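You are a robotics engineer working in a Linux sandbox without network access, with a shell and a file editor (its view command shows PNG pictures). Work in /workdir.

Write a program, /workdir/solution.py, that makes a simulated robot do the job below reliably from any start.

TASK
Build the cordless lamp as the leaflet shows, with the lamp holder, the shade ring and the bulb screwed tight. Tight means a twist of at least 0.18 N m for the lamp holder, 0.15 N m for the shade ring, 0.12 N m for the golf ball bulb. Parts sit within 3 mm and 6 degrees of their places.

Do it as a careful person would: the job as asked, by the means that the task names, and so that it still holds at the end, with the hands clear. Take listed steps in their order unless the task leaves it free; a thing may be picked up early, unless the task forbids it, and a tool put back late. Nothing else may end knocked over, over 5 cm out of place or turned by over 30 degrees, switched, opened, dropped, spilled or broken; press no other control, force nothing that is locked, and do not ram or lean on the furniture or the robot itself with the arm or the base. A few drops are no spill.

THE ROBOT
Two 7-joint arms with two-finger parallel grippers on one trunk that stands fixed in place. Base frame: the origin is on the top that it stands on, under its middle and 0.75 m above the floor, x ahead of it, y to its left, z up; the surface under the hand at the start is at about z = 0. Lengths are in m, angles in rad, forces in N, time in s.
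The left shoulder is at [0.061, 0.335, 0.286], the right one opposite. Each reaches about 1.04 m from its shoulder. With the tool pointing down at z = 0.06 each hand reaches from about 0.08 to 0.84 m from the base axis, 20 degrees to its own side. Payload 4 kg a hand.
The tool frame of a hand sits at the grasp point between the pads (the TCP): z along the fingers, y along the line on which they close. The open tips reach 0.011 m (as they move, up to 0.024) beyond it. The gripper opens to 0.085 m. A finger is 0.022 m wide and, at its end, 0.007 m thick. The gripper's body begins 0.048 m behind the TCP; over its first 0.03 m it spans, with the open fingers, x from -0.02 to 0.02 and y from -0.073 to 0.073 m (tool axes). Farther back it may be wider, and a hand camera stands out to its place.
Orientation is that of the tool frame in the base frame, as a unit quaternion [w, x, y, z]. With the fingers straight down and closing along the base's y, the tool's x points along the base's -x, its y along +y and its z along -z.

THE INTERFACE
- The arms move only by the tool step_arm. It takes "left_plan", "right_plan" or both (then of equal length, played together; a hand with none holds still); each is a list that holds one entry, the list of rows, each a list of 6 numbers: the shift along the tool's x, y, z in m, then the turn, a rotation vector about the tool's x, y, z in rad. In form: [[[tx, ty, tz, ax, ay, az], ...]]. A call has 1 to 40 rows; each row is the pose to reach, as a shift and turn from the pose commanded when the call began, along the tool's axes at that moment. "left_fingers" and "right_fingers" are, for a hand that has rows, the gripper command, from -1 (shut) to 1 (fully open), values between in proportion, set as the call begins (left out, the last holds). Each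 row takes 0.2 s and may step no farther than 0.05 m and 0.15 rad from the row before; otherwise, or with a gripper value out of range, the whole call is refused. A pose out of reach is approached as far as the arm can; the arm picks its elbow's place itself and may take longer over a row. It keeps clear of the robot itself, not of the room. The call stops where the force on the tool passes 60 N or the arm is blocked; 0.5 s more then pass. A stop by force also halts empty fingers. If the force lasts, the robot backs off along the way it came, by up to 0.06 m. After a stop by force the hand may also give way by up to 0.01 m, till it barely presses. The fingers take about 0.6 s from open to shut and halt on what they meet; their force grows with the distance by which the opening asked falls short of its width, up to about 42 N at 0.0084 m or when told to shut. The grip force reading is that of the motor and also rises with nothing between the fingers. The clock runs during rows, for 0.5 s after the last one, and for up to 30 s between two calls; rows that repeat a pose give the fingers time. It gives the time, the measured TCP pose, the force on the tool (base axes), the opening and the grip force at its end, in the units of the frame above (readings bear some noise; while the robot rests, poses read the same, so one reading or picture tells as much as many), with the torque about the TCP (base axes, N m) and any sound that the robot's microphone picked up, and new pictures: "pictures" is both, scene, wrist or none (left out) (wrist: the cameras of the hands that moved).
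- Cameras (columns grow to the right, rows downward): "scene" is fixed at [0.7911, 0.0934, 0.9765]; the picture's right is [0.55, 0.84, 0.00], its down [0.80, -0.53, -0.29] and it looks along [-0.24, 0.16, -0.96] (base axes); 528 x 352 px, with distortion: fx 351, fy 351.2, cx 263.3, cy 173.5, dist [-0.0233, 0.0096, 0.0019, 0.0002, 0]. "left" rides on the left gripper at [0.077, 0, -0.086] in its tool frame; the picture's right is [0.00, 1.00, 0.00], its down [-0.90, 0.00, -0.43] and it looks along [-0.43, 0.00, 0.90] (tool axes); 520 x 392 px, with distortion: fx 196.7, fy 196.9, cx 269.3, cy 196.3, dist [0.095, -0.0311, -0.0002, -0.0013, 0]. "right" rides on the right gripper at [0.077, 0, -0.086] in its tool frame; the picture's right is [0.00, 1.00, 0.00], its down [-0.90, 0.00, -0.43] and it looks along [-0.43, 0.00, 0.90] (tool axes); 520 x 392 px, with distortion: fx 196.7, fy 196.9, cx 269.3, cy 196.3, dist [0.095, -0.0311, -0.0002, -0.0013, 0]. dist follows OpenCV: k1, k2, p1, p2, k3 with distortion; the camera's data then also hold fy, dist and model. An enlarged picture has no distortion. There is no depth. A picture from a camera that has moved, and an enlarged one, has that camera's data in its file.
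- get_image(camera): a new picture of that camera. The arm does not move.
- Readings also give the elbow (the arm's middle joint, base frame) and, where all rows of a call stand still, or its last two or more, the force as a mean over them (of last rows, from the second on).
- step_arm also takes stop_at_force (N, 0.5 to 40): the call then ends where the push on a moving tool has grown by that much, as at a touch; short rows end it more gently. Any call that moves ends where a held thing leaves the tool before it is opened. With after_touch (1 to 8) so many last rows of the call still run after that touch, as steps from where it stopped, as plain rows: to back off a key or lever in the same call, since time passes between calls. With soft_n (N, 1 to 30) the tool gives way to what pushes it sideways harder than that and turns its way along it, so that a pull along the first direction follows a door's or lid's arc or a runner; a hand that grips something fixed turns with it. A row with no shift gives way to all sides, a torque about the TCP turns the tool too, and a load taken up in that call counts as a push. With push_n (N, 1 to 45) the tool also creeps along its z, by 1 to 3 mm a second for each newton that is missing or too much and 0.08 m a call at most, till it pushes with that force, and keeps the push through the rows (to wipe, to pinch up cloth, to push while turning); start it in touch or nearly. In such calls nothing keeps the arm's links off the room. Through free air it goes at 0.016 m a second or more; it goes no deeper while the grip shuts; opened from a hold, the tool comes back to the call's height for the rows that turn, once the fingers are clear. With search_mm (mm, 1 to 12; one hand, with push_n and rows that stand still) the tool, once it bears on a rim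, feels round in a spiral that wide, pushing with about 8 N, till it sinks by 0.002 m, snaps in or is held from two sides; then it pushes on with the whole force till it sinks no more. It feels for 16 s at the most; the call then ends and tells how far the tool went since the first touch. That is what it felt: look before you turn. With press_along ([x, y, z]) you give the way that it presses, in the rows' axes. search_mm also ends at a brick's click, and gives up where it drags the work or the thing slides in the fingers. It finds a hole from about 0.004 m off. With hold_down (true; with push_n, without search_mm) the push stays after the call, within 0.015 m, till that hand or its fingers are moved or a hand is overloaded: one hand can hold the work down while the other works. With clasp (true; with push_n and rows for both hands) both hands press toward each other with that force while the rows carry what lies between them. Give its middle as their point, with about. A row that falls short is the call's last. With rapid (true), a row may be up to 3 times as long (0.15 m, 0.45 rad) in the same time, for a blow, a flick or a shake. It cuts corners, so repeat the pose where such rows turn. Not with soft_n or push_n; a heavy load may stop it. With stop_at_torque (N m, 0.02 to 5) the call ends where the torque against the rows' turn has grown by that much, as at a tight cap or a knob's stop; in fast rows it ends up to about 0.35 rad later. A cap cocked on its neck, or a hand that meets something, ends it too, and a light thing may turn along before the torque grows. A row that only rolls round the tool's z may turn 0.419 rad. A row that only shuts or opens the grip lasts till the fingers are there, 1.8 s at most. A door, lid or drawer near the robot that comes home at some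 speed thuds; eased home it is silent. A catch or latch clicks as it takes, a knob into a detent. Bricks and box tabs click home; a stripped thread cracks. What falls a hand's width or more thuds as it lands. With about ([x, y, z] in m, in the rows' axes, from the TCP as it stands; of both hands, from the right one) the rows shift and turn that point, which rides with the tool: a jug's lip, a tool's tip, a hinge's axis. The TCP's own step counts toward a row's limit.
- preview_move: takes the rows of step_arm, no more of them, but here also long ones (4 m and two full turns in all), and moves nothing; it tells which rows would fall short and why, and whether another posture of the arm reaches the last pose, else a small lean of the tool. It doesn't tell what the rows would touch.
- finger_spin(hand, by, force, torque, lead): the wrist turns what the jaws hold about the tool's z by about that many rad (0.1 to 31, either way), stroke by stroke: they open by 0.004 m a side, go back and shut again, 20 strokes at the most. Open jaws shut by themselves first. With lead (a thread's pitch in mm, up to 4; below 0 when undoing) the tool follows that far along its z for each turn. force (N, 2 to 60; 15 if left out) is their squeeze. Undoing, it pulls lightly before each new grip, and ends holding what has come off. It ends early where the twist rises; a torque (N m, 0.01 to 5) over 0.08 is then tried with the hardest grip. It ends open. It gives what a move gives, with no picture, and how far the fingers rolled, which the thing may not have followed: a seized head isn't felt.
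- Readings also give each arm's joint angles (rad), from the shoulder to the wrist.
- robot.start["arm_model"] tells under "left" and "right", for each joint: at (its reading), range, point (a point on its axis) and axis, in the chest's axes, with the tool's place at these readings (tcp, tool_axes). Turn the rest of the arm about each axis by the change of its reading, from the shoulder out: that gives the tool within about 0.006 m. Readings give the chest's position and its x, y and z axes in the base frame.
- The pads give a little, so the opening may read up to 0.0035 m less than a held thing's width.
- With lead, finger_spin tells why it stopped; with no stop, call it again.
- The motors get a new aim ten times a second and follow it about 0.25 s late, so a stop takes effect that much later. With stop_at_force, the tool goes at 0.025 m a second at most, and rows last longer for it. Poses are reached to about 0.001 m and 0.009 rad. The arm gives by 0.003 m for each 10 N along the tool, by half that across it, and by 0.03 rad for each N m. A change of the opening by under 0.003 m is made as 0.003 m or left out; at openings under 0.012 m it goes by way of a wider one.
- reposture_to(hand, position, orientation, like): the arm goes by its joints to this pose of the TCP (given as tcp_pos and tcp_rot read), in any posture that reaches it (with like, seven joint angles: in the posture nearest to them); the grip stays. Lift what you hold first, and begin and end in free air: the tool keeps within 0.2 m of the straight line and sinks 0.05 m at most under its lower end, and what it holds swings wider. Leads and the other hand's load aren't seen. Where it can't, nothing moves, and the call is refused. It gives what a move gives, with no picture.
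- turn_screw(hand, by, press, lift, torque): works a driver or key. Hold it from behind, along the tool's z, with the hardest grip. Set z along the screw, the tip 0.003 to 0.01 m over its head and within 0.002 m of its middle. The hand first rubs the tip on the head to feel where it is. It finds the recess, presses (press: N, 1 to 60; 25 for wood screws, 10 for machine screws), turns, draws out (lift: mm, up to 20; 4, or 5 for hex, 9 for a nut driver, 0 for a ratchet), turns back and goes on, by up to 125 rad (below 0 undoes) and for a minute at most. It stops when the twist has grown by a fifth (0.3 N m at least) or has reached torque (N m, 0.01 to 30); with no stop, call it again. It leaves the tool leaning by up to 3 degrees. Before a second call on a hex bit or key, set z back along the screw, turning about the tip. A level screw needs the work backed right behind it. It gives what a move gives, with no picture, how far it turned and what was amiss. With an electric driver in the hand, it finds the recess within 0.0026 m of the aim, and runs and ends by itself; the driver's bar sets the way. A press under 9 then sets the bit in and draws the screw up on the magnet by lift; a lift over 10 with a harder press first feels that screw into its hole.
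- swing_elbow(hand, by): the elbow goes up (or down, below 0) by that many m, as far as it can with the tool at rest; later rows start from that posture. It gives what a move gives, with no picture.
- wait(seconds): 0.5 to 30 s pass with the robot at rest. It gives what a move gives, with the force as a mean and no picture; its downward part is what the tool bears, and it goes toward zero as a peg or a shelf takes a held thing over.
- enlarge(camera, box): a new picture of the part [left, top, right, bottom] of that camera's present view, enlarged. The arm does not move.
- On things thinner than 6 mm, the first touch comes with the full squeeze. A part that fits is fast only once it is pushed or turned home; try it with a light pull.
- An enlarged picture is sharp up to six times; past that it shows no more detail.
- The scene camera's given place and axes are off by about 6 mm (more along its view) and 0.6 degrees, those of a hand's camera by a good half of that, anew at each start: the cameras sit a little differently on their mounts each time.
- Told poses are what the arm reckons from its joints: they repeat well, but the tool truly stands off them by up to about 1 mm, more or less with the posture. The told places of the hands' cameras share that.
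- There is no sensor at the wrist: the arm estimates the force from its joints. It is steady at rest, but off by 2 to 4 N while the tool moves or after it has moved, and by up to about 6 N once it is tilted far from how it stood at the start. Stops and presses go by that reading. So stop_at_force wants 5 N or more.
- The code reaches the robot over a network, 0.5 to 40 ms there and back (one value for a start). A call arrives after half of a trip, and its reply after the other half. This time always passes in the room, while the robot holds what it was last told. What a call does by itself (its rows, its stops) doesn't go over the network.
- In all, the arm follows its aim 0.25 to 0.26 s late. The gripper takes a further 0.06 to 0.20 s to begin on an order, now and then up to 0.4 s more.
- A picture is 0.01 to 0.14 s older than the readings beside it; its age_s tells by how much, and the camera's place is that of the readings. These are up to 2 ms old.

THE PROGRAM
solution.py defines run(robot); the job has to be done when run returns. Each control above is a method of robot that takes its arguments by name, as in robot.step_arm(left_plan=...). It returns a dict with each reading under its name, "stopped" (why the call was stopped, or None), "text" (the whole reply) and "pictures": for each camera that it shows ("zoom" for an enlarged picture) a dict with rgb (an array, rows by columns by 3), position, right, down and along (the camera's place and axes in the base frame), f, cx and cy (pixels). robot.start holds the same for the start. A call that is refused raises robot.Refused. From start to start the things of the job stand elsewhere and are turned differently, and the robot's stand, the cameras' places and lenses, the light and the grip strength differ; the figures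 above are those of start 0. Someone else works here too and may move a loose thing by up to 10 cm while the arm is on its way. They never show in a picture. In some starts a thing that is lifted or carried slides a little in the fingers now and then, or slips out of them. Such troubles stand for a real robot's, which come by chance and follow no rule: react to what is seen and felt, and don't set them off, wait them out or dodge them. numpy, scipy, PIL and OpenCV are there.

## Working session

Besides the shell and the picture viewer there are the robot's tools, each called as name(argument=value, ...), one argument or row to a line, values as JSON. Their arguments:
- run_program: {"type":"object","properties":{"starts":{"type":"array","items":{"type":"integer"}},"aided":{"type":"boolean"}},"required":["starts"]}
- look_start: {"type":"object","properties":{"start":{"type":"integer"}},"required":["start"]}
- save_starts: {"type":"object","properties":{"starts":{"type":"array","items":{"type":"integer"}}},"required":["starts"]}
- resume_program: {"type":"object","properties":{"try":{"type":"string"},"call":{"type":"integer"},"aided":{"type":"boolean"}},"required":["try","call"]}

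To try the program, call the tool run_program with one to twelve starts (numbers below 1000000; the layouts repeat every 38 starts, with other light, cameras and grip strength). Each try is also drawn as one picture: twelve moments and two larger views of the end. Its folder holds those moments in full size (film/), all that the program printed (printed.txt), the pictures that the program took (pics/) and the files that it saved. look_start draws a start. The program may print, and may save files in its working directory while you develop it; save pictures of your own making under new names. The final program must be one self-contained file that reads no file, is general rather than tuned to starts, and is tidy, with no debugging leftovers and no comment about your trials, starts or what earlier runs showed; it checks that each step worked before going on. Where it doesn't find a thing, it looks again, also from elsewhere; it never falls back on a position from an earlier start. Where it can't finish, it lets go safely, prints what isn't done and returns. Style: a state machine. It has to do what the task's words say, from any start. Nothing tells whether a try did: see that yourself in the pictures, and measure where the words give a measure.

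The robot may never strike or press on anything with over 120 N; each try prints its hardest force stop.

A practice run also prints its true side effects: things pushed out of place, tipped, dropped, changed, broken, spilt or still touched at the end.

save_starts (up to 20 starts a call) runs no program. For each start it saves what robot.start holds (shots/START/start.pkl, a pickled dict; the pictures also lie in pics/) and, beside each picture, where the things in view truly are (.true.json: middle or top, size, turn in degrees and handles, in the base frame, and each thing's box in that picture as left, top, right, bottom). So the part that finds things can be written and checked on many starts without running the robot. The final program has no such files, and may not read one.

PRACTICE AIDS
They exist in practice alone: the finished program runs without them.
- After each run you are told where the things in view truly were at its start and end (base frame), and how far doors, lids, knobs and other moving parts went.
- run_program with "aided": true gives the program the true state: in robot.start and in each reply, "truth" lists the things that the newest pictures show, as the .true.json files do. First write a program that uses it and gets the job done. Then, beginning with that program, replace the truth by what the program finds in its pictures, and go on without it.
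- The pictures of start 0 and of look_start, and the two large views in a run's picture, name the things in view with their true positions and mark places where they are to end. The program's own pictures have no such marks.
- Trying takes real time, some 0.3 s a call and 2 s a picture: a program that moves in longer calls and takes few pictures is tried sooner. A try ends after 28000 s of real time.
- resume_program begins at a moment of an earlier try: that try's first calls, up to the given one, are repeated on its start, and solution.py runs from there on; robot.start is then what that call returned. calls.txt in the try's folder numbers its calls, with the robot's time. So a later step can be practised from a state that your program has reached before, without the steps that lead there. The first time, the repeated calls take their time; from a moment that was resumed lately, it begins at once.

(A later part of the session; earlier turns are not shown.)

```bash
cd /workdir && cat src/p3.py; cat dev.py; cat mk.sh lg.sh
```

```text
def mount_error(sightings):
    """How a hand's camera really sits, from its rays to marks on the lamp's axis.

    sightings: (camera frame as told, the mark as found by it, its true height).
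    Also gives the foot of the axis and the worst miss.
    """
    def misses(x):
        error = Pose(x[:3], turn(x[3:6]))
        sideways = []
        for told, mark, height in sightings:
            seen, expected = told.to_local(mark), (told @ error).to_local(level(x[6:], height))
            sideways.append(expected[:2] - seen[:2] * expected[2] / seen[2])
        return np.r_[np.ravel(sideways) / 0.0004, x[:3] / 0.003, x[3:6] / 0.005]

    best = least_squares(misses, np.r_[np.zeros(6), sightings[0][1][:2]], loss="soft_l1", x_scale=0.001)
    return Pose(best.x[:3], turn(best.x[3:6])), level(best.x[6:], 0.0), 0.0004 * abs(best.fun[:-6]).max()


# ------------------------------------------------------------ keeping clear

def tip_reach(width):
    """How far the finger tips stand beyond the TCP at this opening."""
    return -0.03315 + math.sqrt(0.05715 ** 2 - (width / 2 - 0.0062) ** 2)


def block(x, y, z, step, radius):
    """Spheres (x, y, z, radius) that fill a box; all given in mm."""
    stops = [np.linspace(a, b, 1 + math.ceil((b - a) / step)) for a, b in (x, y, z)]
    return np.stack(np.meshgrid(*stops, radius), -1).reshape(-1, 4) / 1000


@lru_cache
def hand_shape(width):
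    """Spheres that cover the hand, in the tool frame. Those of the finger ends have no radius."""
    half, tip = width * 500, tip_reach(width) * 1000
    finger = np.vstack([
        block((-11, 11), (half, half + 7), (tip - 38, tip), 7, 0),
        block((-11, 11), (half + 13.5, half + 13.5), (tip - 38, tip - 6.5), 7, 0),
        block((-13, 13), (half + 1, half + 31), (tip - 57, tip - 38), 10, 2),
        block((-18, 18), (42, max(64, half + 30)), (-93, tip - 57), 14, 4)])
    palm = block((-18, 18), (-38, 38), (-98, -50), 12, 4)
    motor = block((-53, -33), (-15, 15), (-126, -89), 13, 5)
    camera = block((-8, 8), (-10, 10), (-22, -4), 5, 5)
    camera[:, :3] = camera[:, :3] @ turn([0.0, -0.44, 0.0]).T + [0.076, 0.0, -0.0935]
    bracket = block((30, 70), (-10, 10), (-135, -120), 14, 7)
    module = block((36, 74), (-46, 46), (-167, -148), 16, 8)
    wrist = block((0, 0), (0, 0), (-310, -150), 27, 52)
    return np.vstack([finger, finger * [1, -1, 1, 1], palm, motor, camera, bracket, module, wrist,
                      block((-24, 24), (-24, 24), (-120, -120), 24, 15)])


def load_shape(held):
    """Spheres that cover a held thing, in the tool frame."""
    points = np.vstack([held.kind.cloud * [share, share, 1] for share in (1.0, 0.66, 0.33)])
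    return np.column_stack([held.pose.to_base(points), np.zeros(len(points))])


def columns(thing):
    """Upright tubes (x, y, inner radius, outer radius, top) that cover a thing."""
    if thing.kind is SHADE:
        return [(*thing.middle[:2], 0.0777, SHADE.radius, thing.cloud()[:, 2].max()),
                (*thing.middle[:2], -1.0, SHADE.radius, thing.at(0.0355)[2])]
    lean = math.hypot(*thing.axis[:2])
    rims = [(thing.at(h / 1000), r / 1000) for piece in thing.kind.pieces
            for r, h in piece.profile[::-1][::1 + len(piece.profile) // 8]]
    if lean < 0.02 and len(rims) <= 4:
        return [(*thing.middle[:2], -1.0, thing.kind.radius, max(at[2] for at, _ in rims))]
    return [(*at[:2], -1.0, radius, at[2] + radius * lean) for at, radius in rims]


class Terrain:
    """What lies below the hand: table, trays, and high ground wherever neither has been seen."""
    CELL = 0.0025
    CORNER = np.array([-0.25, -1.15])
    SHAPE = (560, 920)
    WALLS = 0.3     # farther than this from the table, anything may stand
    HIGH = 0.275    # the leaflet and the seats round the table stay below this
    LOOSE = 0.1     # and so do loose parts below this
    FLOOR, RIM = 0.005, 0.015
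    WOOD, TRAY, VAGUE = 1, 2, 3

    def __init__(self):
        self.labels = np.zeros(self.SHAPE, np.uint8)
        self.places = np.dstack([*(np.indices(self.SHAPE) * self.CELL + self.CORNER[:, None, None]),
                                 np.full(self.SHAPE, 0.01)])
        self.table, self.trays, self.scanned = np.zeros((3, *self.SHAPE), bool)
        self.pending = np.ones(self.SHAPE, bool)
        self.layers = [(self.HIGH, np.full(self.SHAPE, -1.0))]

    def cells(self, points):
        index = np.rint((points[..., :2] - self.CORNER) / self.CELL).astype(int)
        return tuple(np.moveaxis(np.clip(index, 0, np.array(self.SHAPE) - 1), -1, 0))

    def paint(self, view, things, sharp):
        """Enters what a view shows of table and trays. Only a sharp view overrules earlier ones."""
        shown = np.select([covered(view, things, 0.004), view.green, view.wood],
                          [0, self.TRAY if sharp else self.VAGUE, self.WOOD])
        pixels = view.project(self.places)
        seen = view.holds(pixels) & (unit(view.frame.p - self.places)[..., 2] > 0.55)
        column, row = pixels[seen].round().astype(int).T
        new, old = shown[row, column], self.labels[seen]
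        self.labels[seen] = np.where((old == 0) | (new > 0) & sharp, new, old)
        if sharp:
            inner = widen(seen, -0.03 / self.CELL)
            self.scanned |= inner
            self.pending &= ~inner
            for thing in things:
                self.labels[self.within(thing.middle, thing.kind.radius + 0.005) & (self.labels == 0)] = self.VAGUE
        self.rebuild()

    def within(self, spot, radius):
        return np.hypot(self.places[..., 0] - spot[0], self.places[..., 1] - spot[1]) < radius

    def next_pending(self, thorough):
        """The spot round which most still wants a look: of the trays' surroundings, or of all the table."""
        wanted = self.pending & self.table & (self.layers[0][1] > 0.01)
        if not thorough:
            wanted &= widen(widen(self.labels >= self.TRAY, -0.02 / self.CELL), 0.09 / self.CELL)
        weight = cv2.GaussianBlur(wanted[::4, ::4].astype(np.float32), (0, 0), 9)
        if weight.max() < (0.03 if thorough else 0.07):
            return None
        spot = self.places[::4, ::4][np.unravel_index(weight.argmax(), weight.shape)]
        self.pending &= ~self.within(spot, 0.1)
        return spot

    def rebuild(self):
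        def grown(mask, by):
            return widen(mask, by / self.CELL)

        def distance(mask):
            return np.clip((depth(~mask) - depth(mask)) * self.CELL, -1.0, 1.0)

        solid = grown(grown(grown(self.labels > 0, 0.008), -0.028), 0.02)
        pieces = blobs(solid, 1)
        if not pieces:
            return
        self.table = hull_of(pieces[0])
        self.trays = grown(trays_of((self.labels == self.TRAY) & self.table, self.CELL), 0.003)
        strange = grown(grown(~(self.trays | (self.labels > 0) & self.table), -0.035), 0.04)
        standing = strange & grown(self.table, -0.025)
        high = strange & (grown(standing, 0.1) | ~grown(self.table, 0.06))
        self.layers = [(self.HIGH, distance(high)), (self.LOOSE, distance(~self.scanned)),
                       (self.RIM, distance(self.trays & ~grown(self.trays, -0.008))),
                       (self.FLOOR, distance(self.trays)), (np.inf, distance(~grown(self.table, self.WALLS)))]

    def height(self, spot):
        """Of the surface that a thing stands on there."""
        return self.FLOOR if self.trays[self.cells(spot)] else 0.0

    def gaps(self, spheres, tubes=()):
        """Room round each sphere, up to 0.04. Heights are known better than places, and count twice."""
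        x, y, z, radius = spheres.reshape(-1, 4).T
        bottom = z - radius
        gap = np.minimum(2 * bottom, 0.04)
        cells = self.cells(spheres.reshape(-1, 4))
        for top, distance in self.layers:
            gap = np.minimum(gap, np.maximum(distance[cells] - radius, 2 * (bottom - top)))
        for u, v, inner, outer, top in tubes:
            near = np.flatnonzero((bottom < top + 0.02) & (abs(x - u) < outer + 0.1))
            off = np.hypot(x[near] - u, y[near] - v)
            aside = np.maximum(off - outer, inner - off) - radius[near]
            gap[near] = np.minimum(gap[near], np.maximum(aside, 2 * (bottom[near] - top)))
        return gap.reshape(spheres.shape[:-1])


@dataclass(frozen=True)
class Grip:
    """A way to hold a part: the tool's pose in the part's frame, the width between the pads, and a cost."""
    pose: Pose
    width: float
    cost: float = 0.0


def grips(kind, tilt):
    """The grips that take a part with the tool leaning so far from its axis, the firmest first."""
    axes = tool_axes(0.0, tilt)
    along, across = abs(math.cos(tilt)) + 1e-6, abs(math.sin(tilt)) + 1e-6
    for inset, lift, cost in ((0.009, 0.0, 0.0), (0.009, 0.003, 0.4), (0.005, 0.0, 0.6), (0.002, 0.0, 2.5)):
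        height = max(kind.waist, inset * along + 0.011 * across + 0.002) + lift
        if height - min(inset / along, 0.011 / across) <= kind.ledge:
            back = axes[:, 2] * (tip_reach(kind.width) - inset)
            for side in (0.0789, -0.0789) if kind is SHADE else (0.0,):
                yield Grip(Pose(np.array([0.0, side, height]) - back, axes), kind.width, cost)


def end_grips(kind):
    """The grips that take a lying part by its two ends."""
    for (inset, cost), roll in product(((0.009, 1.0), (0.005, 1.3)), (-math.pi / 2, math.pi / 2)):
        axes = tool_axes(0.0, math.pi / 2) @ turn(UP * roll)
        yield Grip(Pose(UP * kind.height / 2 - axes[:, 2] * (tip_reach(kind.height) - inset), axes), kind.height, cost)


@dataclass
class Grasp:
    """A tool pose at a part, the width held, the opening to come and go with, and how good it is."""
    pose: Pose = None
    width: float = 0.0
    opening: float = 0.0
    merit: float = -np.inf

    def __bool__(self):
        return bool(self.merit > -np.inf)


class Planner:
    """Chooses grasps and ways for one arm that keep clear of the terrain and of the given tubes."""
    TILTS = np.radians([way * tilt for tilt in (0, 15, 30, 40, 50, 62, 75, 90, 105, 120, 135) for way in (1, -1)][1:])
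    HOVER = 0.055

    def __init__(self, chain, terrain, tubes):
        self.chain, self.terrain, self.tubes = chain, terrain, tubes

    def hand_gaps(self, p, R, shape):
        centres = p[:, None] + shape[:, :3] @ R.transpose(0, 2, 1)
        return self.terrain.gaps(np.dstack([centres, np.tile(shape[:, 3], (len(p), 1))]), self.tubes)

    def forearm_gap(self, q):
        points = self.chain.forward(q)[2]
        shares = np.linspace(0.15, 1.0, 6)[:, None]
        centres = points[:, 5, None] + shares * (points[:, 3] - points[:, 5])[:, None]
        return self.terrain.gaps(np.dstack([centres, np.full(centres.shape[:2], 0.06)])).min(1)

    def rate(self, poses, widths, rise):
        """Merits of tool poses that are entered from so much above; -inf where that can't be done."""
        merit = np.full(len(poses), -np.inf)
        p, R = np.array([pose.p for pose in poses]), np.array([pose.R for pose in poses])
        shape = np.vstack([hand_shape(width) for width in widths])
        gaps = self.hand_gaps(p, R, shape)
        free = np.flatnonzero(gaps.min(1) > 0.002)
        if len(free):
            low, low_margin = self.chain.solve([poses[i] for i in free])
            high, high_margin = self.chain.solve([poses[i].shifted(UP * rise) for i in free])
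            margin = np.minimum(low_margin, high_margin)
            sound = (margin > 0.12) & (abs(high - low).max(1) < 0.5 + 3 * rise) & (self.forearm_gap(low) > 0.02)
            beside = gaps[free][:, shape[:, 3] > 0].min(1)
            merit[free] = np.where(sound, np.minimum(gaps[free].min(1) / 0.004, 1.0) + 0.7 * beside / 0.04
                                   + np.minimum(margin / 0.6, 1.0), -np.inf)
        return merit

    def best(self, pose, grip, spare, rise, ways=24):
        """The best tool pose with this grip, tried in so many ways round the axis of a part's pose."""
        poses = [pose @ spun(2 * math.pi * i / ways) @ grip.pose for i in range(ways)]
        poses = [pose for pose in poses if pose.R[2, 2] < -0.15]
        if not poses:
            return Grasp()
        merits = self.rate(poses, (grip.width + 0.006, grip.width + spare), rise)
        return Grasp(poses[merits.argmax()], grip.width, grip.width + spare, merits.max() - grip.cost)

    def placement(self, seat, grip, rise):
        """The best way to bring a part to its seat. The shade's spokes keep to the seat's."""
        return self.best(seat.pose, grip, 0.008, rise, 3 if seat.kind is SHADE else 24)

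    def grasp(self, thing, favourite, onward):
        """The best grasp. favourite: the best tilt of the tool; onward: a grip's merit for what follows."""
        kind, best, lying = thing.kind, Grasp(), abs(thing.axis[2]) < 0.7
        ends = [thing] + [posed(kind, thing.middle, -thing.axis)] * int(lying and kind.two_way)
        families = [(3 * abs(tilt - favourite), list(grips(kind, tilt))) for tilt in self.TILTS]
        if lying and kind.height < FULL_OPEN - 0.02:
            families.append((0.0, list(end_grips(kind))))
        for cost, family in sorted(families, key=lambda family: family[0]):
            extra = onward(family[0]) - min(cost, 3.0) if family else -np.inf
            for grip, (spare, tight), end in product(family, ((0.016, 0.0), (0.008, 0.5)), ends):
                if extra - grip.cost - tight + 2.7 > best.merit:
                    grasp = self.best(end.pose, grip, 0.028 if kind is SHADE else spare, self.HOVER)
                    grasp.merit += extra - tight
                    best = max(best, grasp, key=lambda grasp: grasp.merit)
        return best

    def viewpoint(self, mount, point, distance, slants):
        """A tool pose whose camera looks at a point from so far, at the first slant that can be reached."""
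        outward = bearing(point - self.chain.shoulder)
        poses = []
        for slant, aside in product(slants, (0.0, 0.8, -0.8, 1.6, -1.6)):
            axes = tool_axes(outward + aside, slant + 0.14)
            poses.append(Pose(point - tool_axes(outward + aside, slant)[:, 2] * distance - axes @ mount.p, axes))
        room = self.hand_gaps(np.array([pose.p for pose in poses]), np.array([pose.R for pose in poses]),
                              hand_shape(FULL_OPEN)).min(1)
        sound = np.flatnonzero((self.chain.solve(poses)[1] > 0.2) & (room > 0.03))
        return poses[sound[0]] if len(sound) else None

    def free_spots(self, kind, near):
        """Places on the table with room for a part and the fingers, the handiest first."""
        terrain = self.terrain
        spots = terrain.places[::16, ::16][widen(terrain.table, -0.06 / terrain.CELL)[::16, ::16]]
        spots = np.array([level(spot, terrain.height(spot)) for spot in spots])
        radius = max(kind.radius, kind.height / 2) + 0.025
        room = terrain.gaps(np.column_stack([spots + UP * (radius + 0.003), np.full(len(spots), radius)]), self.tubes)
        return sorted(spots[room > 0.002], key=lambda spot: abs(span(spot, self.chain.shoulder) - 0.52)
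                      + 0.3 * span(spot, near) + 0.1 * (spot[2] < terrain.FLOOR))

    def route(self, start, q, goal, shape):
        """Tool poses from start to goal: up, across by the joints, and down. None if there is no way."""
        rises = (0.0, 0.03, 0.07, 0.12, 0.18, 0.25, 0.33)
        tops = [start.shifted(UP * rise) for rise in rises]
        firsts, misses = self.chain.refine(np.tile(q, (len(rises), 1)), np.array([top.p for top in tops]),
                                           np.array([top.R for top in tops]), 12, 0.0)
        ends = [goal.shifted(UP * rise) for rise in rises]
        lasts, margins = self.chain.solve(ends)
        ups = self.stages(tops, (misses < 0.002) & (self.chain.margin(firsts) > -0.05), shape)
        downs = self.stages(ends, margins > 0.05, shape)
        for i, j, arch in sorted(product(ups, downs, (0.0, 0.25, 0.5)),
                                 key=lambda way: rises[way[0]] + rises[way[1]] + way[2]):
            share = np.linspace(0, 1, 3 + int(abs(lasts[j] - firsts[i]).max() / 0.03 + 40 * arch))[:, None]
            path = firsts[i] + share * (lasts[j] - firsts[i])
            path += arch * np.sin(math.pi * share) * [0, -1, 0, 0, 0, 0.5, 0]
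            p, R = self.chain.forward(path)[:2]
            if (self.chain.margin(path[1:]).min() > -0.05 and self.forearm_gap(path).min() > 0.02
                    and self.hand_gaps(p, R, shape).min() > 0.025):
                rows = np.maximum(np.linalg.norm(np.diff(p, axis=0), axis=1) / 0.032,
                                  np.linalg.norm(rotvec(R[1:] @ R[:-1].transpose(0, 2, 1)), axis=1) / 0.105)
                marks = np.flatnonzero(np.diff(np.floor(np.cumsum(rows)))) + 1
                return [tops[i]] * 2 + [Pose(p[k], R[k]) for k in marks] + [ends[j]] * 2 + [goal]
        return None

    def stages(self, poses, reachable, shape):
        """Those of a rising row of poses that can be reached and leave room to move sideways."""
        room = self.hand_gaps(np.array([pose.p for pose in poses]), np.array([pose.R for pose in poses]), shape)
        return np.flatnonzero(np.cumprod(reachable) * (room.min(1) > 0.025))


# ======== development harness (never part of the final program)
import pickle, time, traceback, copy
np.set_printoptions(precision=3, suppress=True, linewidth=220)
LOGF = None
TRUTH = {}
T0 = time.time()
NOW = [0.0, 0, 0]
NAMES = {'foot collar':'foot collar','large ball':'large crystal ball','medium ball':'medium crystal ball','small ball':'small crystal ball','spacer':'spacer','neck sleeve':'neck sleeve','lamp holder':'lamp holder','shade ring':'shade ring','bulb':'golf ball bulb','shade':'drum shade','lamp base':'lamp base','rod tip':'lamp base',"holder's top":'lamp holder'}
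def log(*a):
    print(f'[{NOW[0]:6.1f} r{time.time()-T0:5.0f} c{NOW[1]}]', *a, file=LOGF, flush=True)
def mm(v): return np.round(np.asarray(v)*1000,1)
class Spy:
    def __init__(s, robot): s.r = robot; s.start = robot.start; s.Refused = robot.Refused
    def __getattr__(s, name):
        f = getattr(s.r, name)
        def call(**k):
            r = f(**k); NOW[1] += 1
            if 'time_s' in r: NOW[0] = r['time_s']
            if r.get('pictures'): NOW[2] += 1; TRUTH['now'] = r.get('truth') or []
            if name not in ('get_image', 'enlarge'):
                side = k.get('hand') or ('left' if 'left_plan' in k else 'right')
                rows = k.get(side + '_plan', [[]])[0]
                odd = [l for l in r['text'].split('\n') if any(w in l for w in ('reach', 'sound', 'thud', 'click', 'crack', 'short'))]
                log('    ', name[:5], len(rows), {a[-7:]: round(b, 3) for a, b in k.items() if isinstance(b, (int, float))}, 'p', mm(r[side+'_tcp_pos']), 'F', np.round(r[side+'_contact_force'],1), 'Mz', r[side+'_moment'][2], 'w', round(r[side+'_grip_width']*1000,1), r[side+'_grasp_force'], 'q', np.round(r[side+'_joint angles'],1), r['stopped'] or '', *odd)
            return r
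        return call
def versus(t):
    c = [x for x in TRUTH.get('now', []) if x['name'] == NAMES.get(t.kind.name)]
    if not c: return 'at %s' % mm(t.middle)
    x = min(c, key=lambda x: np.linalg.norm(t.middle - x['centre']))
    return 'at %s err %s tilt %.1f/%s' % (mm(t.middle), mm(t.middle - x['centre']), math.degrees(angle_between(t.axis, UP)), x.get('tilt'))
def shot(view, things, tag):
    im = view.rgb.copy()
    for t in things:
        if t.kind.name == 'peg':
            cv2.circle(im, tuple(view.project(t.middle).round().astype(int).tolist()), int(t.kind.radius / view.pixel_size(t.middle)), (0, 255, 255), 1); continue
        P, n, w = edges_of(t, view)
        for u, ww in zip(view.project(P), w): cv2.circle(im, tuple(int(round(v)) for v in u), 0, (255, 0, 0) if ww > .6 else (0, 0, 255), -1)
        u = view.project(t.middle); cv2.putText(im, f'{t.kind.name[:9]} {t.score:.2f}', (int(np.clip(u[0]-30, 0, 400)), int(np.clip(u[1]-t.kind.radius/view.pixel_size(t.middle)-4, 26, 380))), 0, 0.45, (255, 255, 0), 1)
    cv2.putText(im, f'{NOW[1]} {tag}', (3, 12), 0, 0.45, (0, 255, 255), 1)
    cv2.imwrite(f'o{NOW[1]:04d}_{tag}.jpg', im[..., ::-1], [cv2.IMWRITE_JPEG_QUALITY, 88])
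REC = []
def wrapf(name, after):
    f = globals()[name]
    def g(*a, **k):
        r = f(*a, **k); after(r, *a, **k); return r
    globals()[name] = g
def wrapm(cls, name, before=None, after=None):
    f = getattr(cls, name)
    def g(self, *a, **k):
        if before: before(self, *a, **k)
        r = f(self, *a, **k)
        if after: after(self, r, *a, **k)
        return r
    setattr(cls, name, g)
def plain(t): return (t.kind.name, t.pose.p, t.pose.R, t.score, t.kind.radius)
def keepview(view, tag, **more):
    REC.append(dict(call=NOW[1], tag=tag, frame=(view.frame.p, view.frame.R), truth=TRUTH.get('now'), f=view.focal, c=view.centre, png=cv2.imencode('.jpg', view.rgb, [cv2.IMWRITE_JPEG_QUALITY, 97, cv2.IMWRITE_JPEG_SAMPLING_FACTOR, cv2.IMWRITE_JPEG_SAMPLING_FACTOR_444])[1], **more))
DEPTH = [0]
_rec = recognise
def recognise(view, kinds, known=(), toppled=False):
    DEPTH[0] += 1; r = _rec(view, kinds, known, toppled); DEPTH[0] -= 1
    for t in r: log('  saw', t.kind.name, round(t.score, 2), versus(t))
    shot(view, r + (clutter(view, list(known) + r) if len(kinds) != 1 or kinds[0] is not BASE else []), 'scan'); keepview(view, 'scan', known=[plain(t) for t in known], found=[plain(t) for t in r], kinds=[k.name for k in kinds]); return r
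def _bf(r, guesses, view, *a, **k):
    if not DEPTH[0]:
        log('  fit', r.kind.name, round(r.score, 2), 'moved', mm(r.middle - guesses[0].middle), versus(r)); shot(view, [r], 'fit'); keepview(view, 'fit', guess=plain(guesses[0]), found=[plain(r)], args=a)
wrapf('best_fit', _bf)
wrapf('mount_error', lambda r, s: log('  MOUNT', len(s), mm(r[0].p), mm(rotvec(r[0].R)), 'axis', mm(r[1]), 'miss', mm(r[2])))
def describe(g): return 'none' if not g else 'merit %.2f head %.0f tilt %.0f open %.0f p %s' % (g.merit, math.degrees(bearing(g.pose.R[:, 0])), math.degrees(math.asin(np.clip(g.pose.R[2, 0], -1, 1))), g.opening * 1000, mm(g.pose.p))
wrapm(Planner, 'grasp', after=lambda s, r, *a: log('  grasp', describe(r)))
wrapm(Job, 'travel', after=lambda s, r, goal, *a, **k: r or log('  TRAVEL FAILED', goal and mm(goal.p)))
wrapm(Job, 'inspect', after=lambda s, r: log('  held', r, s.held and (mm(s.held.pose.p), s.held.axis)))
wrapm(Job, 'stroke', after=lambda s, r, *a: log('  TWIST %.2f' % r, 'at %.2f' % (s.turned + a[0]), np.round(a, 4)))
wrapf('darkest_dot', lambda r, v, b: log('  DOT %.2f %.0f' % (r[0], math.degrees(bearing(r[1]))), [x['yaw'] for x in TRUTH['now'] if x['name'] == 'lamp base']))
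wrapf('spoked', lambda r, s, v: log('  SPOKE %.0f' % (math.degrees(bearing(r.pose.R[:, 0])) % 120), [x['yaw'] % 120 for x in TRUTH['now'] if x['name'] == 'drum shade']))
def snapshot(job):
    d = {k: v for k, v in job.__dict__.items() if k in ('axis', 'dot', 'done', 'toppled', 'width', 'turned')}
    d.update(side=job.arm.side, err=(job.arm.mount_error.p, job.arm.mount_error.R), mount=(job.arm.mount.p, job.arm.mount.R), loose=[plain(t) for t in job.loose], target=job.target and plain(job.target), held=job.held and plain(job.held), q=job.arm.q, pose=(job.arm.pose.p, job.arm.pose.R),
             labels=cv2.imencode('.png', job.terrain.labels)[1], scanned=cv2.imencode('.png', job.terrain.scanned.astype(np.uint8))[1])
    return d
SNAP = []
def entering(name):
    def f(job):
        log('STATE', name, STEPS[min(job.done, len(STEPS) - 1)].kind.name, job.done); SNAP.append(dict(snapshot(job), state=name, call=NOW[1]))
        if job.done >= STOP_AFTER and name not in ('finish', 'give_up'): raise StopIteration
    return f
for _s in State:
    if _s is not State.END: wrapm(Job, _s.name.lower(), before=entering(_s.name.lower()))
def run(robot):
    global LOGF
    LOGF = open('log.txt', 'w')
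    job = Job(Spy(robot))
    try: job.run()
    except StopIteration: pass
    except Exception: log(traceback.format_exc()); print(traceback.format_exc()[-600:])
    pickle.dump(dict(rec=REC, snap=SNAP, start={k: v for k, v in robot.start.items() if k != 'pictures'}), open('dev.pkl', 'wb'))
    print('done', job.done, 'sim', NOW[0], 'real', round(time.time() - T0), 'again', {f'{d}:{s.name}': n for (d, s), n in job.visits.items() if n > 1 or s.name in ('RECOVER', 'SET_DOWN')})
#!/bin/sh
# mk.sh [stop_after]: development build; mk.sh final: plain build
cd /workdir
cat src/p0.py src/p1.py src/p2.py src/p3.py src/p4.py > solution.py
if [ "$1" != final ]; then cat dev.py >> solution.py; echo "STOP_AFTER = ${1:-99}" >> solution.py; fi
python3 -m py_compile solution.py && wc -l solution.py
#!/bin/sh
# lg.sh run from to
awk "/$2/,/$3/" /workdir/runs/$1/log.txt | sed 's/ q \[[^]]*\]//; s/  */ /g; s/ r *[0-9]* c/ c/; s/step_ //; s/(left hand): //; s/(right hand): //; s/stopped in row/STOP/' | cut -c1-${4:-150}
```

```bash
cd /workdir && cat src/p2.py; ./mk.sh
```

```text
# ------------------------------------------------------------------- parts

def circle(radius, height, count=48):
    """Points of a circle round a part's axis; radius and height in mm."""
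    angles = np.arange(count) * 2 * math.pi / count
    return np.stack([radius * np.cos(angles), radius * np.sin(angles), np.full(count, height)], 1) / 1000


@dataclass(frozen=True)
class Piece:
    """A convex solid of revolution, in mm.

    profile: (radius, height) pairs; outline: how far its silhouette can be trusted;
    creases: (radius, height, outward and upward part of the face's normal, trust).
    """
    profile: tuple
    outline: float
    creases: tuple = ()

    @cached_property
    def cloud(self):
        return np.vstack([circle(r, h) for r, h in self.profile])


@dataclass(frozen=True, eq=False)
class Kind:
    """A kind of part. Lengths in m; heights count from its lower end."""
    name: str
    pieces: tuple
    width: float = 0.0     # where the pads take it
    waist: float = 0.0     # the best height for the pads' middle
    ledge: float = 0.0     # the pads have to reach down to here
    tones: tuple = ()      # ranges of its dim and its middling brightness, relative to the table's
    two_way: bool = False  # fits either way up

    @cached_property
    def height(self):
        return max(h for piece in self.pieces for _, h in piece.profile) / 1000

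    @cached_property
    def radius(self):
        return max(r for piece in self.pieces for r, _ in piece.profile) / 1000

    @cached_property
    def cloud(self):
        return np.vstack([piece.cloud[::3] for piece in self.pieces])


def both_ends(height, *creases):
    """Creases (radius, depth under the end face, trust) at the upper and the lower end."""
    return tuple((r, height * (1 + way) / 2 - way * sunk, 0, way, trust)
                 for way in (1, -1) for r, sunk, trust in creases)


def ball(name, diameter, height):
    radius, half = diameter / 2, height / 2
    steps = np.linspace(-1, 1, 21) * math.asin(half / radius)
    profile = tuple((radius * math.cos(a), half + radius * math.sin(a)) for a in steps)
    return Kind(name, (Piece(profile, 1.0, both_ends(height, (5.75, 0.5, 1.0))),),
                diameter / 1000, half / 1000, half / 1000 - 0.004, ((0.8, 1.2), (1.05, 1.32)), True)


def tube(name, diameter, height):
    radius = diameter / 2
    profile = ((radius - 0.7, 0), (radius, 0.7), (radius, height - 0.7), (radius - 0.7, height))
    ends = both_ends(height, (radius - 0.7, 0, 0.5), (radius, 0.7, 0.7), (6.7, 0, 0.7), (5.75, 1, 1.0))
    return Kind(name, (Piece(profile, 0.25, ends),),
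                diameter / 1000, height / 2000, height / 1000 - 0.006, ((0.0, 0.85), (0.3, 2.0)), True)


COLLAR = Kind("foot collar", (Piece(((20, 0), (20, 9), (12, 18)), 0.25, (
    (20, 9, 0.75, 0.66, 0.7), (12, 18, 0, 1, 1.0), (20, 0, 0, -1, 1.0),
    *both_ends(18, (6.7, 0, 0.7), (5.75, 1, 1.0)))),), 0.040, 0.005, 0.005, ((0.2, 0.75), (0.5, 1.5)))
LARGE_BALL = ball("large ball", 56, 52)
MEDIUM_BALL = ball("medium ball", 48, 43)
SMALL_BALL = ball("small ball", 40, 34)
BALLS = (LARGE_BALL, MEDIUM_BALL, SMALL_BALL)
SPACER = tube("spacer", 24, 12)
SLEEVE = tube("neck sleeve", 19, 24)
HOLDER = Kind("lamp holder", (
    Piece(((11, 0), (11, 14)), 0.7, ((11, 0, 0, -1, 0.5), (5.4, 0, 0, -1, 1.0))),
    Piece(((15.5, 14), (17.7, 19), (17.7, 36)), 1.0),
    Piece(((13.2, 36), (13.2, 56), (12.5, 58)), 0.3, ((12.5, 58, 0, 1, 1.0), (7.4, 57.4, 0, 1, 1.0)))),
    0.035, 0.028, 0.029, ((0.3, 1.1), (1.1, 2.0)))
HOLDER_TOP = Kind("holder's top", (
    Piece(((13.2, 0), (13.2, 2), (12.5, 4)), 0.3, ((12.5, 4, 0, 1, 1.0), (7.4, 3.4, 0, 1, 1.0))),))
RING = Kind("shade ring", (Piece(((19.5, 0), (20.2, 1), (20.2, 14), (19.5, 15)), 1.0, both_ends(
    15, (19.5, 0, 0.7), (14.4, 0, 0.5), (13.3, 1.2, 1.0))),),
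    0.040, 0.013, 0.009, ((0.0, 0.45), (0.15, 0.8)), True)
BULB = Kind("bulb", (
    Piece(((5.5, 0), (6.6, 1.5), (6.6, 14)), 0.7),
    Piece(((10.5, 14), (17.5, 25), (17.5, 36), (14.7, 44), (8, 49), (2, 50)), 1.0)),
    0.035, 0.031, 0.028, ((0.95, 2.0), (1.36, 2.0)))
SHADE = Kind("shade", (Piece(((80, 0), (80, 90)), 0.1, (
    (80, 90, 0, 1, 0.5), (77.7, 90, 0, 1, 0.5), (23.5, 35, 0, 1, 1.0), (14.1, 35, 0, 1, 1.0))),),
    0.002, 0.070, 0.068)
BASE = Kind("lamp base", (Piece(((50, 0), (50, 11)), 0.0), Piece(((59, 11), (58.7, 16), (52, 20)), 1.0)))
HUB = 0.0235       # radius of the shade's hub
PEG_HEIGHT = 0.024
ROD = Kind("rod", (Piece(((5, 0), (5, 208)), 1.0),))
TOUCH_DOT = Kind("touch dot", (Piece(((8, 0), (8, 6)), 1.0),))
ROD_TIP = Kind("rod tip", (Piece(((4.9, 0), (4.9, 9), (4, 10)), 0.7, ((4, 10, 0, 1, 1.0),)),))


@dataclass
class Thing:
    """A part and where it is: the origin is on its axis at its lower end, z is its axis."""
    kind: Kind
    pose: Pose
    score: float = 0.0

    @property
    def axis(self):
        return self.pose.R[:, 2]

    @property
    def middle(self):
        return self.at(self.kind.height / 2)

    def at(self, height):
        return self.pose.p + self.axis * height

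    def cloud(self):
        return self.pose.to_base(self.kind.cloud)


def posed(kind, middle, axis=UP):
    """A thing with its middle and its axis given; the y of its frame is level."""
    axes = turn(UP * bearing(axis)) @ turn([0.0, angle_between(UP, axis), 0.0])
    return Thing(kind, Pose(middle - axes[:, 2] * kind.height / 2, axes))


# ------------------------------------------------------------------ seeing

def camera_frame(picture):
    axes = np.column_stack([picture["right"], picture["down"], picture["along"]])
    return Pose(np.array(picture["position"]), Rotation.from_matrix(axes).as_matrix())


class View:
    """A picture with its camera."""

    def __init__(self, picture, frame):
        self.rgb, self.frame = picture["rgb"], frame
        self.focal = np.array([picture["f"], picture.get("fy", picture["f"])])
        self.centre = np.array([picture["cx"], picture["cy"]])
        self.dist = np.array(picture.get("dist", np.zeros(5)), float)
        self.size = np.array(self.rgb.shape[1::-1])
        image = cv2.GaussianBlur(self.rgb.astype(np.float32), (0, 0), 0.9)
        self.light = image.mean(2)
        red, green, blue = np.moveaxis(np.log(image + 4), 2, 0)
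        red, blue = red - green, blue - green
        self.wood = (red > 0.13) & (red - blue > 0.31) & (self.light > 45)
        self.green = (red < -0.11) & (red > -0.42) & (blue < -0.045) & (self.light > 25)
        self.grey = ~self.green & (red - blue < 0.17) & (red > -0.2)
        self.blurred = {}
        toned = np.sqrt(image + 4)
        self.gx, self.gy = (cv2.Sobel(toned, -1, dx, 1 - dx, scale=0.125) for dx in (1, 0))
        xx, yy, xy = ((a * b).sum(2) for a, b in ((self.gx, self.gx), (self.gy, self.gy), (self.gx, self.gy)))
        self.grain = max(float(np.sqrt(np.percentile(xx + yy, 30))), 0.02)
        self.flow = np.dstack([xx - yy, 2 * xy]) / (xx + yy + (4 * self.grain) ** 2)[..., None]

    def project(self, points):
        local = self.frame.to_local(points)
        flat = np.clip(local[..., :2] / np.maximum(local[..., 2:], 1e-3), -2.0, 2.0)
        if self.dist.any():
            k1, k2, p1, p2, k3 = self.dist
            x, y = flat[..., 0], flat[..., 1]
            rr = np.minimum(x * x + y * y, 3.0)
            gain = 1 + rr * (k1 + rr * (k2 + rr * k3))
            flat = np.stack([x * gain + 2 * p1 * x * y + p2 * (rr + 2 * x * x),
                             y * gain + p1 * (rr + 2 * y * y) + 2 * p2 * x * y], -1)
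        return flat * self.focal + self.centre

    def rays(self, pixels):
        flat = (np.reshape(pixels, (-1, 1, 2)) - self.centre) / self.focal
        flat = cv2.undistortPoints(flat, np.eye(3), self.dist).reshape(-1, 2)
        return unit(np.column_stack([flat, np.ones(len(flat))])) @ self.frame.R.T

    def on_level(self, pixels, height):
        """Where the rays of these pixels meet a level plane."""
        rays = self.rays(pixels)
        return self.frame.p + rays * ((height - self.frame.p[2]) / np.minimum(rays[:, 2:], -1e-3))

    def soft_flow(self, blur):
        """Edge directions, blurred by about so many pixels."""
        blur = round(blur * 2) / 2
        if blur not in self.blurred:
            self.blurred[blur] = cv2.GaussianBlur(self.flow, (0, 0), blur)
        return self.blurred[blur]

    def holds(self, pixels, border=2):
        return ((pixels > border) & (pixels < self.size - 1 - border)).all(-1)

    def pixel_size(self, point):
        return self.frame.to_local(point)[2] / self.focal[0]

    def silhouette(self, thing, grow=0):
        mask = np.zeros(self.rgb.shape[:2], np.uint8)
        for piece in thing.kind.pieces:
            pixels = self.project(thing.pose.to_base(piece.cloud))
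            cv2.fillConvexPoly(mask, cv2.convexHull(pixels.round().astype(np.int32)), 1)
        return widen(mask, grow)


def depth(mask):
    """Distance of each pixel from the outside of a mask."""
    return cv2.distanceTransform(mask.astype(np.uint8), cv2.DIST_L2, cv2.DIST_MASK_PRECISE)


def widen(mask, by):
    """Grows a mask by so many pixels, or shrinks it."""
    return depth(mask == 0) <= by if by >= 0 else depth(mask) > -by


def sample(image, pixels):
    pixels = pixels.astype(np.float32)
    return cv2.remap(image, pixels[..., 0], pixels[..., 1], cv2.INTER_LINEAR)


def edges_of(thing, view, spacing=3.0):
    """Points on the visible edges of a thing, their normals in the picture, and their trust."""
    eye = thing.pose.to_local(view.frame.p)
    pieces = sorted(thing.kind.pieces, key=lambda piece: abs(np.mean(piece.profile, 0)[1] / 1000 - eye[2]))
    found, covers = [], []
    for piece in pieces:
        pixels = view.project(thing.pose.to_base(piece.cloud))
        hull = cv2.convexHull(pixels.astype(np.float32), returnPoints=False)[:, 0]
        loops = [(piece.cloud[hull], None, piece.outline)]
        loops += [(circle(r, h), (out, up), trust) for r, h, out, up, trust in piece.creases]
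        for loop, face, trust in loops:
            loop = np.vstack([loop, loop[:1]])
            path = view.project(thing.pose.to_base(loop))
            run = np.r_[0, np.cumsum(np.linalg.norm(np.diff(path, axis=0), axis=1))]
            count = int(np.clip(run[-1] / spacing, 8, 90))
            stops = (np.arange(count) + 0.5) * run[-1] / count
            points = np.column_stack([np.interp(stops, run, c) for c in loop.T])
            at = view.project(thing.pose.to_base(points))
            along = np.column_stack([np.interp(stops + 1, run, c, period=run[-1])
                                     - np.interp(stops - 1, run, c, period=run[-1]) for c in path.T])
            seen = np.ones(count, bool)
            if face:
                normal = unit(points * [1, 1, 0]) * face[0] + UP * face[1]
                seen &= (normal * unit(eye - points)).sum(1) > 0.15
            for cover in covers:
                side, to = np.roll(cover, -1, 0) - cover, at[:, None] - cover
                inward = unit(side)[:, 0] * to[..., 1] - unit(side)[:, 1] * to[..., 0]
                seen &= inward.min(1) < -1.0
            found.append(np.column_stack([thing.pose.to_base(points), unit(along[:, ::-1] * [1, -1]),
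                                          np.full(count, trust)])[seen])
        covers.append(pixels[hull])
    found = np.vstack(found)
    return found[:, :3], found[:, 3:5], found[:, 5]


def agreement(flow, pixels, normals, trust):
    """How well the picture's edges run along the given ones: about 1 at best, 0 by chance."""
    doubled = np.column_stack([normals[:, 0] ** 2 - normals[:, 1] ** 2, 2 * normals[:, 0] * normals[:, 1]])
    met = sample(flow, pixels.reshape(-1, len(normals), 2))
    return (met * doubled).sum(2) @ trust / trust.sum()


def slide(thing, view, reach):
    """Slides a thing across the view, up to reach, to where its edges agree best with the picture."""
    points, normals, trust = edges_of(thing, view, 4.0)
    extent = reach / view.pixel_size(thing.middle)
    step = max(1.0, extent / 20)
    grid = np.arange(-extent, extent + step, step)
    shifts = np.stack(np.meshgrid(grid, grid), -1).reshape(-1, 2)
    scores = agreement(view.soft_flow(0.7 * step), view.project(points) + shifts[:, None], normals, trust)
    middle = view.project(thing.middle)
    start, end = view.rays([middle, middle + shifts[scores.argmax()]])
    if start[2] < -0.6:
        start, end = start / -start[2], end / -end[2]
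    distance = np.linalg.norm(thing.middle - view.frame.p) / np.linalg.norm(start)
    return Thing(thing.kind, thing.pose.shifted((end - start) * distance), float(scores.max()))


def fit(thing, view, rise=0.0005, lean=0.003, reach=0.002):
    """Pulls a thing's edges onto the picture's. rise and lean: how far its height and axis may give."""
    kind, prior = thing.kind, thing
    size = view.pixel_size(thing.middle)
    give = np.array([1.0, 1.0, rise, lean, lean, lean])
    for share in (1.0, 1.0, 0.7, 0.5, 0.35, 0.25, 0.25):
        points, normals, trust = edges_of(thing, view)
        pixels = view.project(points)
        window = max(2.0, share * reach / size)
        offsets = np.linspace(-window, window, 2 * math.ceil(window * 2) + 1)
        line = pixels[:, None] + normals[:, None] * offsets[:, None]
        slope = np.linalg.norm(sample(view.gx, line) * normals[:, :1, None]
                               + sample(view.gy, line) * normals[:, 1:, None], axis=2)
        peaks = (slope > np.roll(slope, 1, 1)) & (slope >= np.roll(slope, -1, 1))
        peaks[:, [0, -1]] = False
        merit = peaks * slope * np.exp(-(offsets / window) ** 2)
        best = merit.argmax(1)
        strength = (slope * peaks)[np.arange(len(best)), best]
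        miss = offsets[best]
        weight = trust * view.holds(pixels) * strength ** 2 / (strength ** 2 + (4 * view.grain) ** 2)
        moves = np.hstack([np.tile(np.eye(3), (len(points), 1, 1)),
                           np.cross(np.eye(3), (points - thing.middle)[:, None])])
        J = ((view.project(points[:, None] + 1e-5 * moves) - pixels[:, None]) * normals[:, None]).sum(2) / 1e-5
        drift = np.r_[thing.middle - prior.middle, np.cross(prior.axis, thing.axis)]
        noise = max(1.5, 0.0006 / size)
        change = np.zeros(6)
        for _ in range(4):
            w = weight / (1 + ((miss - J @ change) / (0.4 * window)) ** 2) / noise ** 2
            change = np.linalg.solve((J.T * w) @ J + np.diag(give ** -2), (J.T * w) @ miss - drift / give ** 2)
        thing = posed(kind, thing.middle + change[:3], turn(change[3:]) @ thing.axis)
    points, normals, trust = edges_of(thing, view)
    thing.score = float(agreement(view.flow, view.project(points), normals, trust)[0])
    return thing


def around(count, lean):
    """Directions that lean so far from the vertical, all round."""
    return [turn(UP * 2 * math.pi * i / count) @ [math.sin(lean), 0.0, math.cos(lean)] for i in range(count)]


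def resting(kind, spot, axis):
    """A thing with its middle over spot and its lowest point at spot's height."""
    thing = posed(kind, spot, axis)
    return Thing(kind, thing.pose.shifted(UP * (spot[2] - thing.cloud()[:, 2].min())))


def stances(kind, toppled):
    """The axes with which a part may be met."""
    if not toppled or kind in (SHADE, BASE):
        return [UP]
    if kind.two_way:
        return [UP] + around(24, math.pi / 2)[:12] + around(8, 0.4) + around(12, 0.8)
    return [UP, -UP] + around(24, math.pi / 2)


def bulb_stances(view, pixel):
    """The axes that a bulb with its globe at this pixel may have: if it lies, its grey cap shows."""
    axes = np.array(around(40, math.pi / 2))
    caps = view.project(view.on_level(pixel, BULB.radius + 0.003) - 0.026 * axes)
    return [UP, *axes[sample(view.grey.astype(np.float32), caps[None])[0] > 0.3]]


def best_fit(guesses, view, reach, rise, lean, lead=0.04):
    """Fits the first guess and the likeliest others, which have to beat its score by lead."""
    first, *others = (slide(guess, view, reach) for guess in guesses)
    best = fit(first, view, rise, lean)
    bar = best.score + lead
    for guess in sorted(others, key=lambda thing: -thing.score)[:3]:
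        guess = fit(guess, view, rise, max(lean, 0.2))
        if guess.score > bar:
            best, bar = guess, guess.score
    return best


def ground_of(view, size):
    """Pixels of table and tray; small islands of wood, such as pegs, are left out."""
    return view.green | union(blobs(view.wood, (0.03 / size) ** 2), view.wood.shape)


def plausible(thing, view, ground):
    """From 0 to 1: the thing stands free on table or tray, and has the tones of its kind."""
    kind, size = thing.kind, view.pixel_size(thing.middle)
    if kind is SHADE:
        return 1.0
    inside = view.silhouette(thing)
    halo = widen(inside, 0.006 / size) & ~widen(inside, 0.002 / size)
    inside = widen(inside, -0.002 / size)
    if not inside.any() or not (halo & ground).any():
        return 0.0
    value = min(1.0, 0.35 + 0.8 * ground[halo].mean())
    light = view.light[inside]
    table = np.median((view.light / np.where(view.green, 0.67, 1.0))[ground])
    for tone, (low, high) in zip(np.percentile(light, [10, 50]), kind.tones):
        excess = max(min(low * table, 240) - tone, tone - high * table, 0) / table
        value *= math.exp(-(excess / 0.2) ** 2)
    return value * min(1.0, view.grey[inside].mean() / 0.35)


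def spots(other, size):
    """Middles and half widths of the blobs of a mask."""
    other = widen(widen(other, 0.003 / size), -0.003 / size)
    other = ~union(blobs(~other, (0.034 / size) ** 2), other.shape)
    deep = cv2.GaussianBlur(depth(np.pad(other, 1))[1:-1, 1:-1], (0, 0), 1.0) * size
    peaks = (deep == cv2.dilate(deep, np.ones((9, 9)))) & (deep > 0.0033) & (deep < 0.075)
    found = []
    for y, x in sorted(zip(*np.nonzero(peaks)), key=lambda at: -deep[at]):
        if all(np.hypot(x - u, y - v) * size > max(half, 0.012) for (u, v), half in found):
            found.append(((x, y), deep[y, x]))
    return found


def hull_of(mask):
    hull = np.zeros(mask.shape, np.uint8)
    if mask.any():
        cv2.fillConvexPoly(hull, cv2.convexHull(cv2.findNonZero(mask.astype(np.uint8))), 1)
    return hull > 0


def blobs(mask, least):
    """The connected pieces of a mask that have at least so many pixels, largest first."""
    count, labels, stats, _ = cv2.connectedComponentsWithStats(mask.astype(np.uint8), connectivity=4)
    areas = stats[:, cv2.CC_STAT_AREA]
    return [labels == i for i in sorted(range(1, count), key=lambda i: -areas[i]) if areas[i] >= least]


def trays_of(green, size):
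    """Fills in the trays from those of their pixels that show."""
    return union([hull_of(piece) for piece in blobs(widen(green, -0.002 / size), (0.06 / size) ** 2)], green.shape)


def union(masks, shape):
    return np.any([np.zeros(shape, bool), *masks], 0)


def covered(view, things, margin):
    """The pixels that these things take up."""
    return union([view.silhouette(thing, margin / view.pixel_size(thing.middle)) for thing in things],
                 view.light.shape)


def recognise(view, kinds, known=(), toppled=False):
    """The things of these kinds that a view from above shows beside the known ones, likeliest first."""
    size = view.pixel_size(view.on_level(view.size / 2, 0.02)[0])
    ground = ground_of(view, size)
    table = widen(hull_of(widen(ground, -0.012 / size)), 0.04 / size)
    found = []
    for pixel, half in spots(table & ~ground & ~covered(view, known, 0.004), size):
        for kind in kinds:
            expected = HUB if kind is SHADE else kind.radius
            if not 0.5 * min(expected, kind.height) < half < 1.35 * expected + 0.004:
                continue
            spot = level(view.on_level(pixel, 0.003 + min(kind.height / 2, 0.035))[0], 0.003)
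            axes, lead = (bulb_stances(view, pixel), -0.17) if kind is BULB else (stances(kind, toppled), 0.04)
            thing = best_fit([resting(kind, spot, axis) for axis in axes], view, 0.014, 0.002, 0.03, lead)
            if thing.score > 0.4 and view.holds(view.project(thing.middle), 0.01 / size):
                thing.score *= plausible(thing, view, ground)
                found.append(thing)
    return apart(sorted((thing for thing in found if thing.score > 0.45), key=lambda thing: -thing.score))


def clutter(view, known):
    """Pegs and whatever else stands on the trays beside the known things."""
    size = view.pixel_size(view.on_level(view.size / 2, 0.02)[0])
    hidden = covered(view, known, 0.002)
    trays = trays_of(view.green & ~hidden, size)
    return [posed(tube("peg", 2000 * half + 2, PEG_HEIGHT * 1000), view.on_level(pixel, PEG_HEIGHT / 2)[0])
            for pixel, half in spots(trays & ~view.green & ~hidden, size)]


def overlap(a, b):
    return span(a.middle, b.middle) < 0.75 * (a.kind.radius + b.kind.radius)


def apart(things):
    """Drops each thing that would stand inside an earlier one."""
    kept = []
    for thing in things:
        if not any(overlap(thing, other) for other in kept):
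            kept.append(thing)
    return kept


def darkest_dot(view, base):
    """Brightness against its surroundings, and offset, of the touch dot on the base's near half."""
    offsets = circle(39, 0, 180)
    offsets = offsets[offsets @ (view.frame.p - base.middle) > 0]
    places = (base.at(BASE.height) + offsets)[:, None]
    dot = sample(view.light, view.project(places + circle(4.5, 0, 12))).mean(1)
    beside = np.percentile(sample(view.light, view.project(places + circle(9, 0, 16))), 15, axis=1)
    best = (dot / (beside + 1)).argmin()
    return float(dot[best] / (beside[best] + 1)), offsets[best]


def spoked(shade, view):
    """The shade with the x of its frame along one of its three spokes."""
    pixels = view.project(shade.pose.to_base(np.array([circle(radius, 34, 360) for radius in range(30, 62, 2)])))
    tone = np.sqrt(sample(view.light, pixels))
    ridge = np.maximum((tone - np.roll(tone, 4, 1)) * (tone - np.roll(tone, -4, 1)), 0) ** 0.5
    votes = np.median(ridge * view.holds(pixels), 0).reshape(3, 120).sum(0)
    votes = votes + np.roll(votes, 1) + np.roll(votes, -1)
    return Thing(SHADE, shade.pose @ spun(math.radians(votes.argmax())), shade.score)
1734 solution.py
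```

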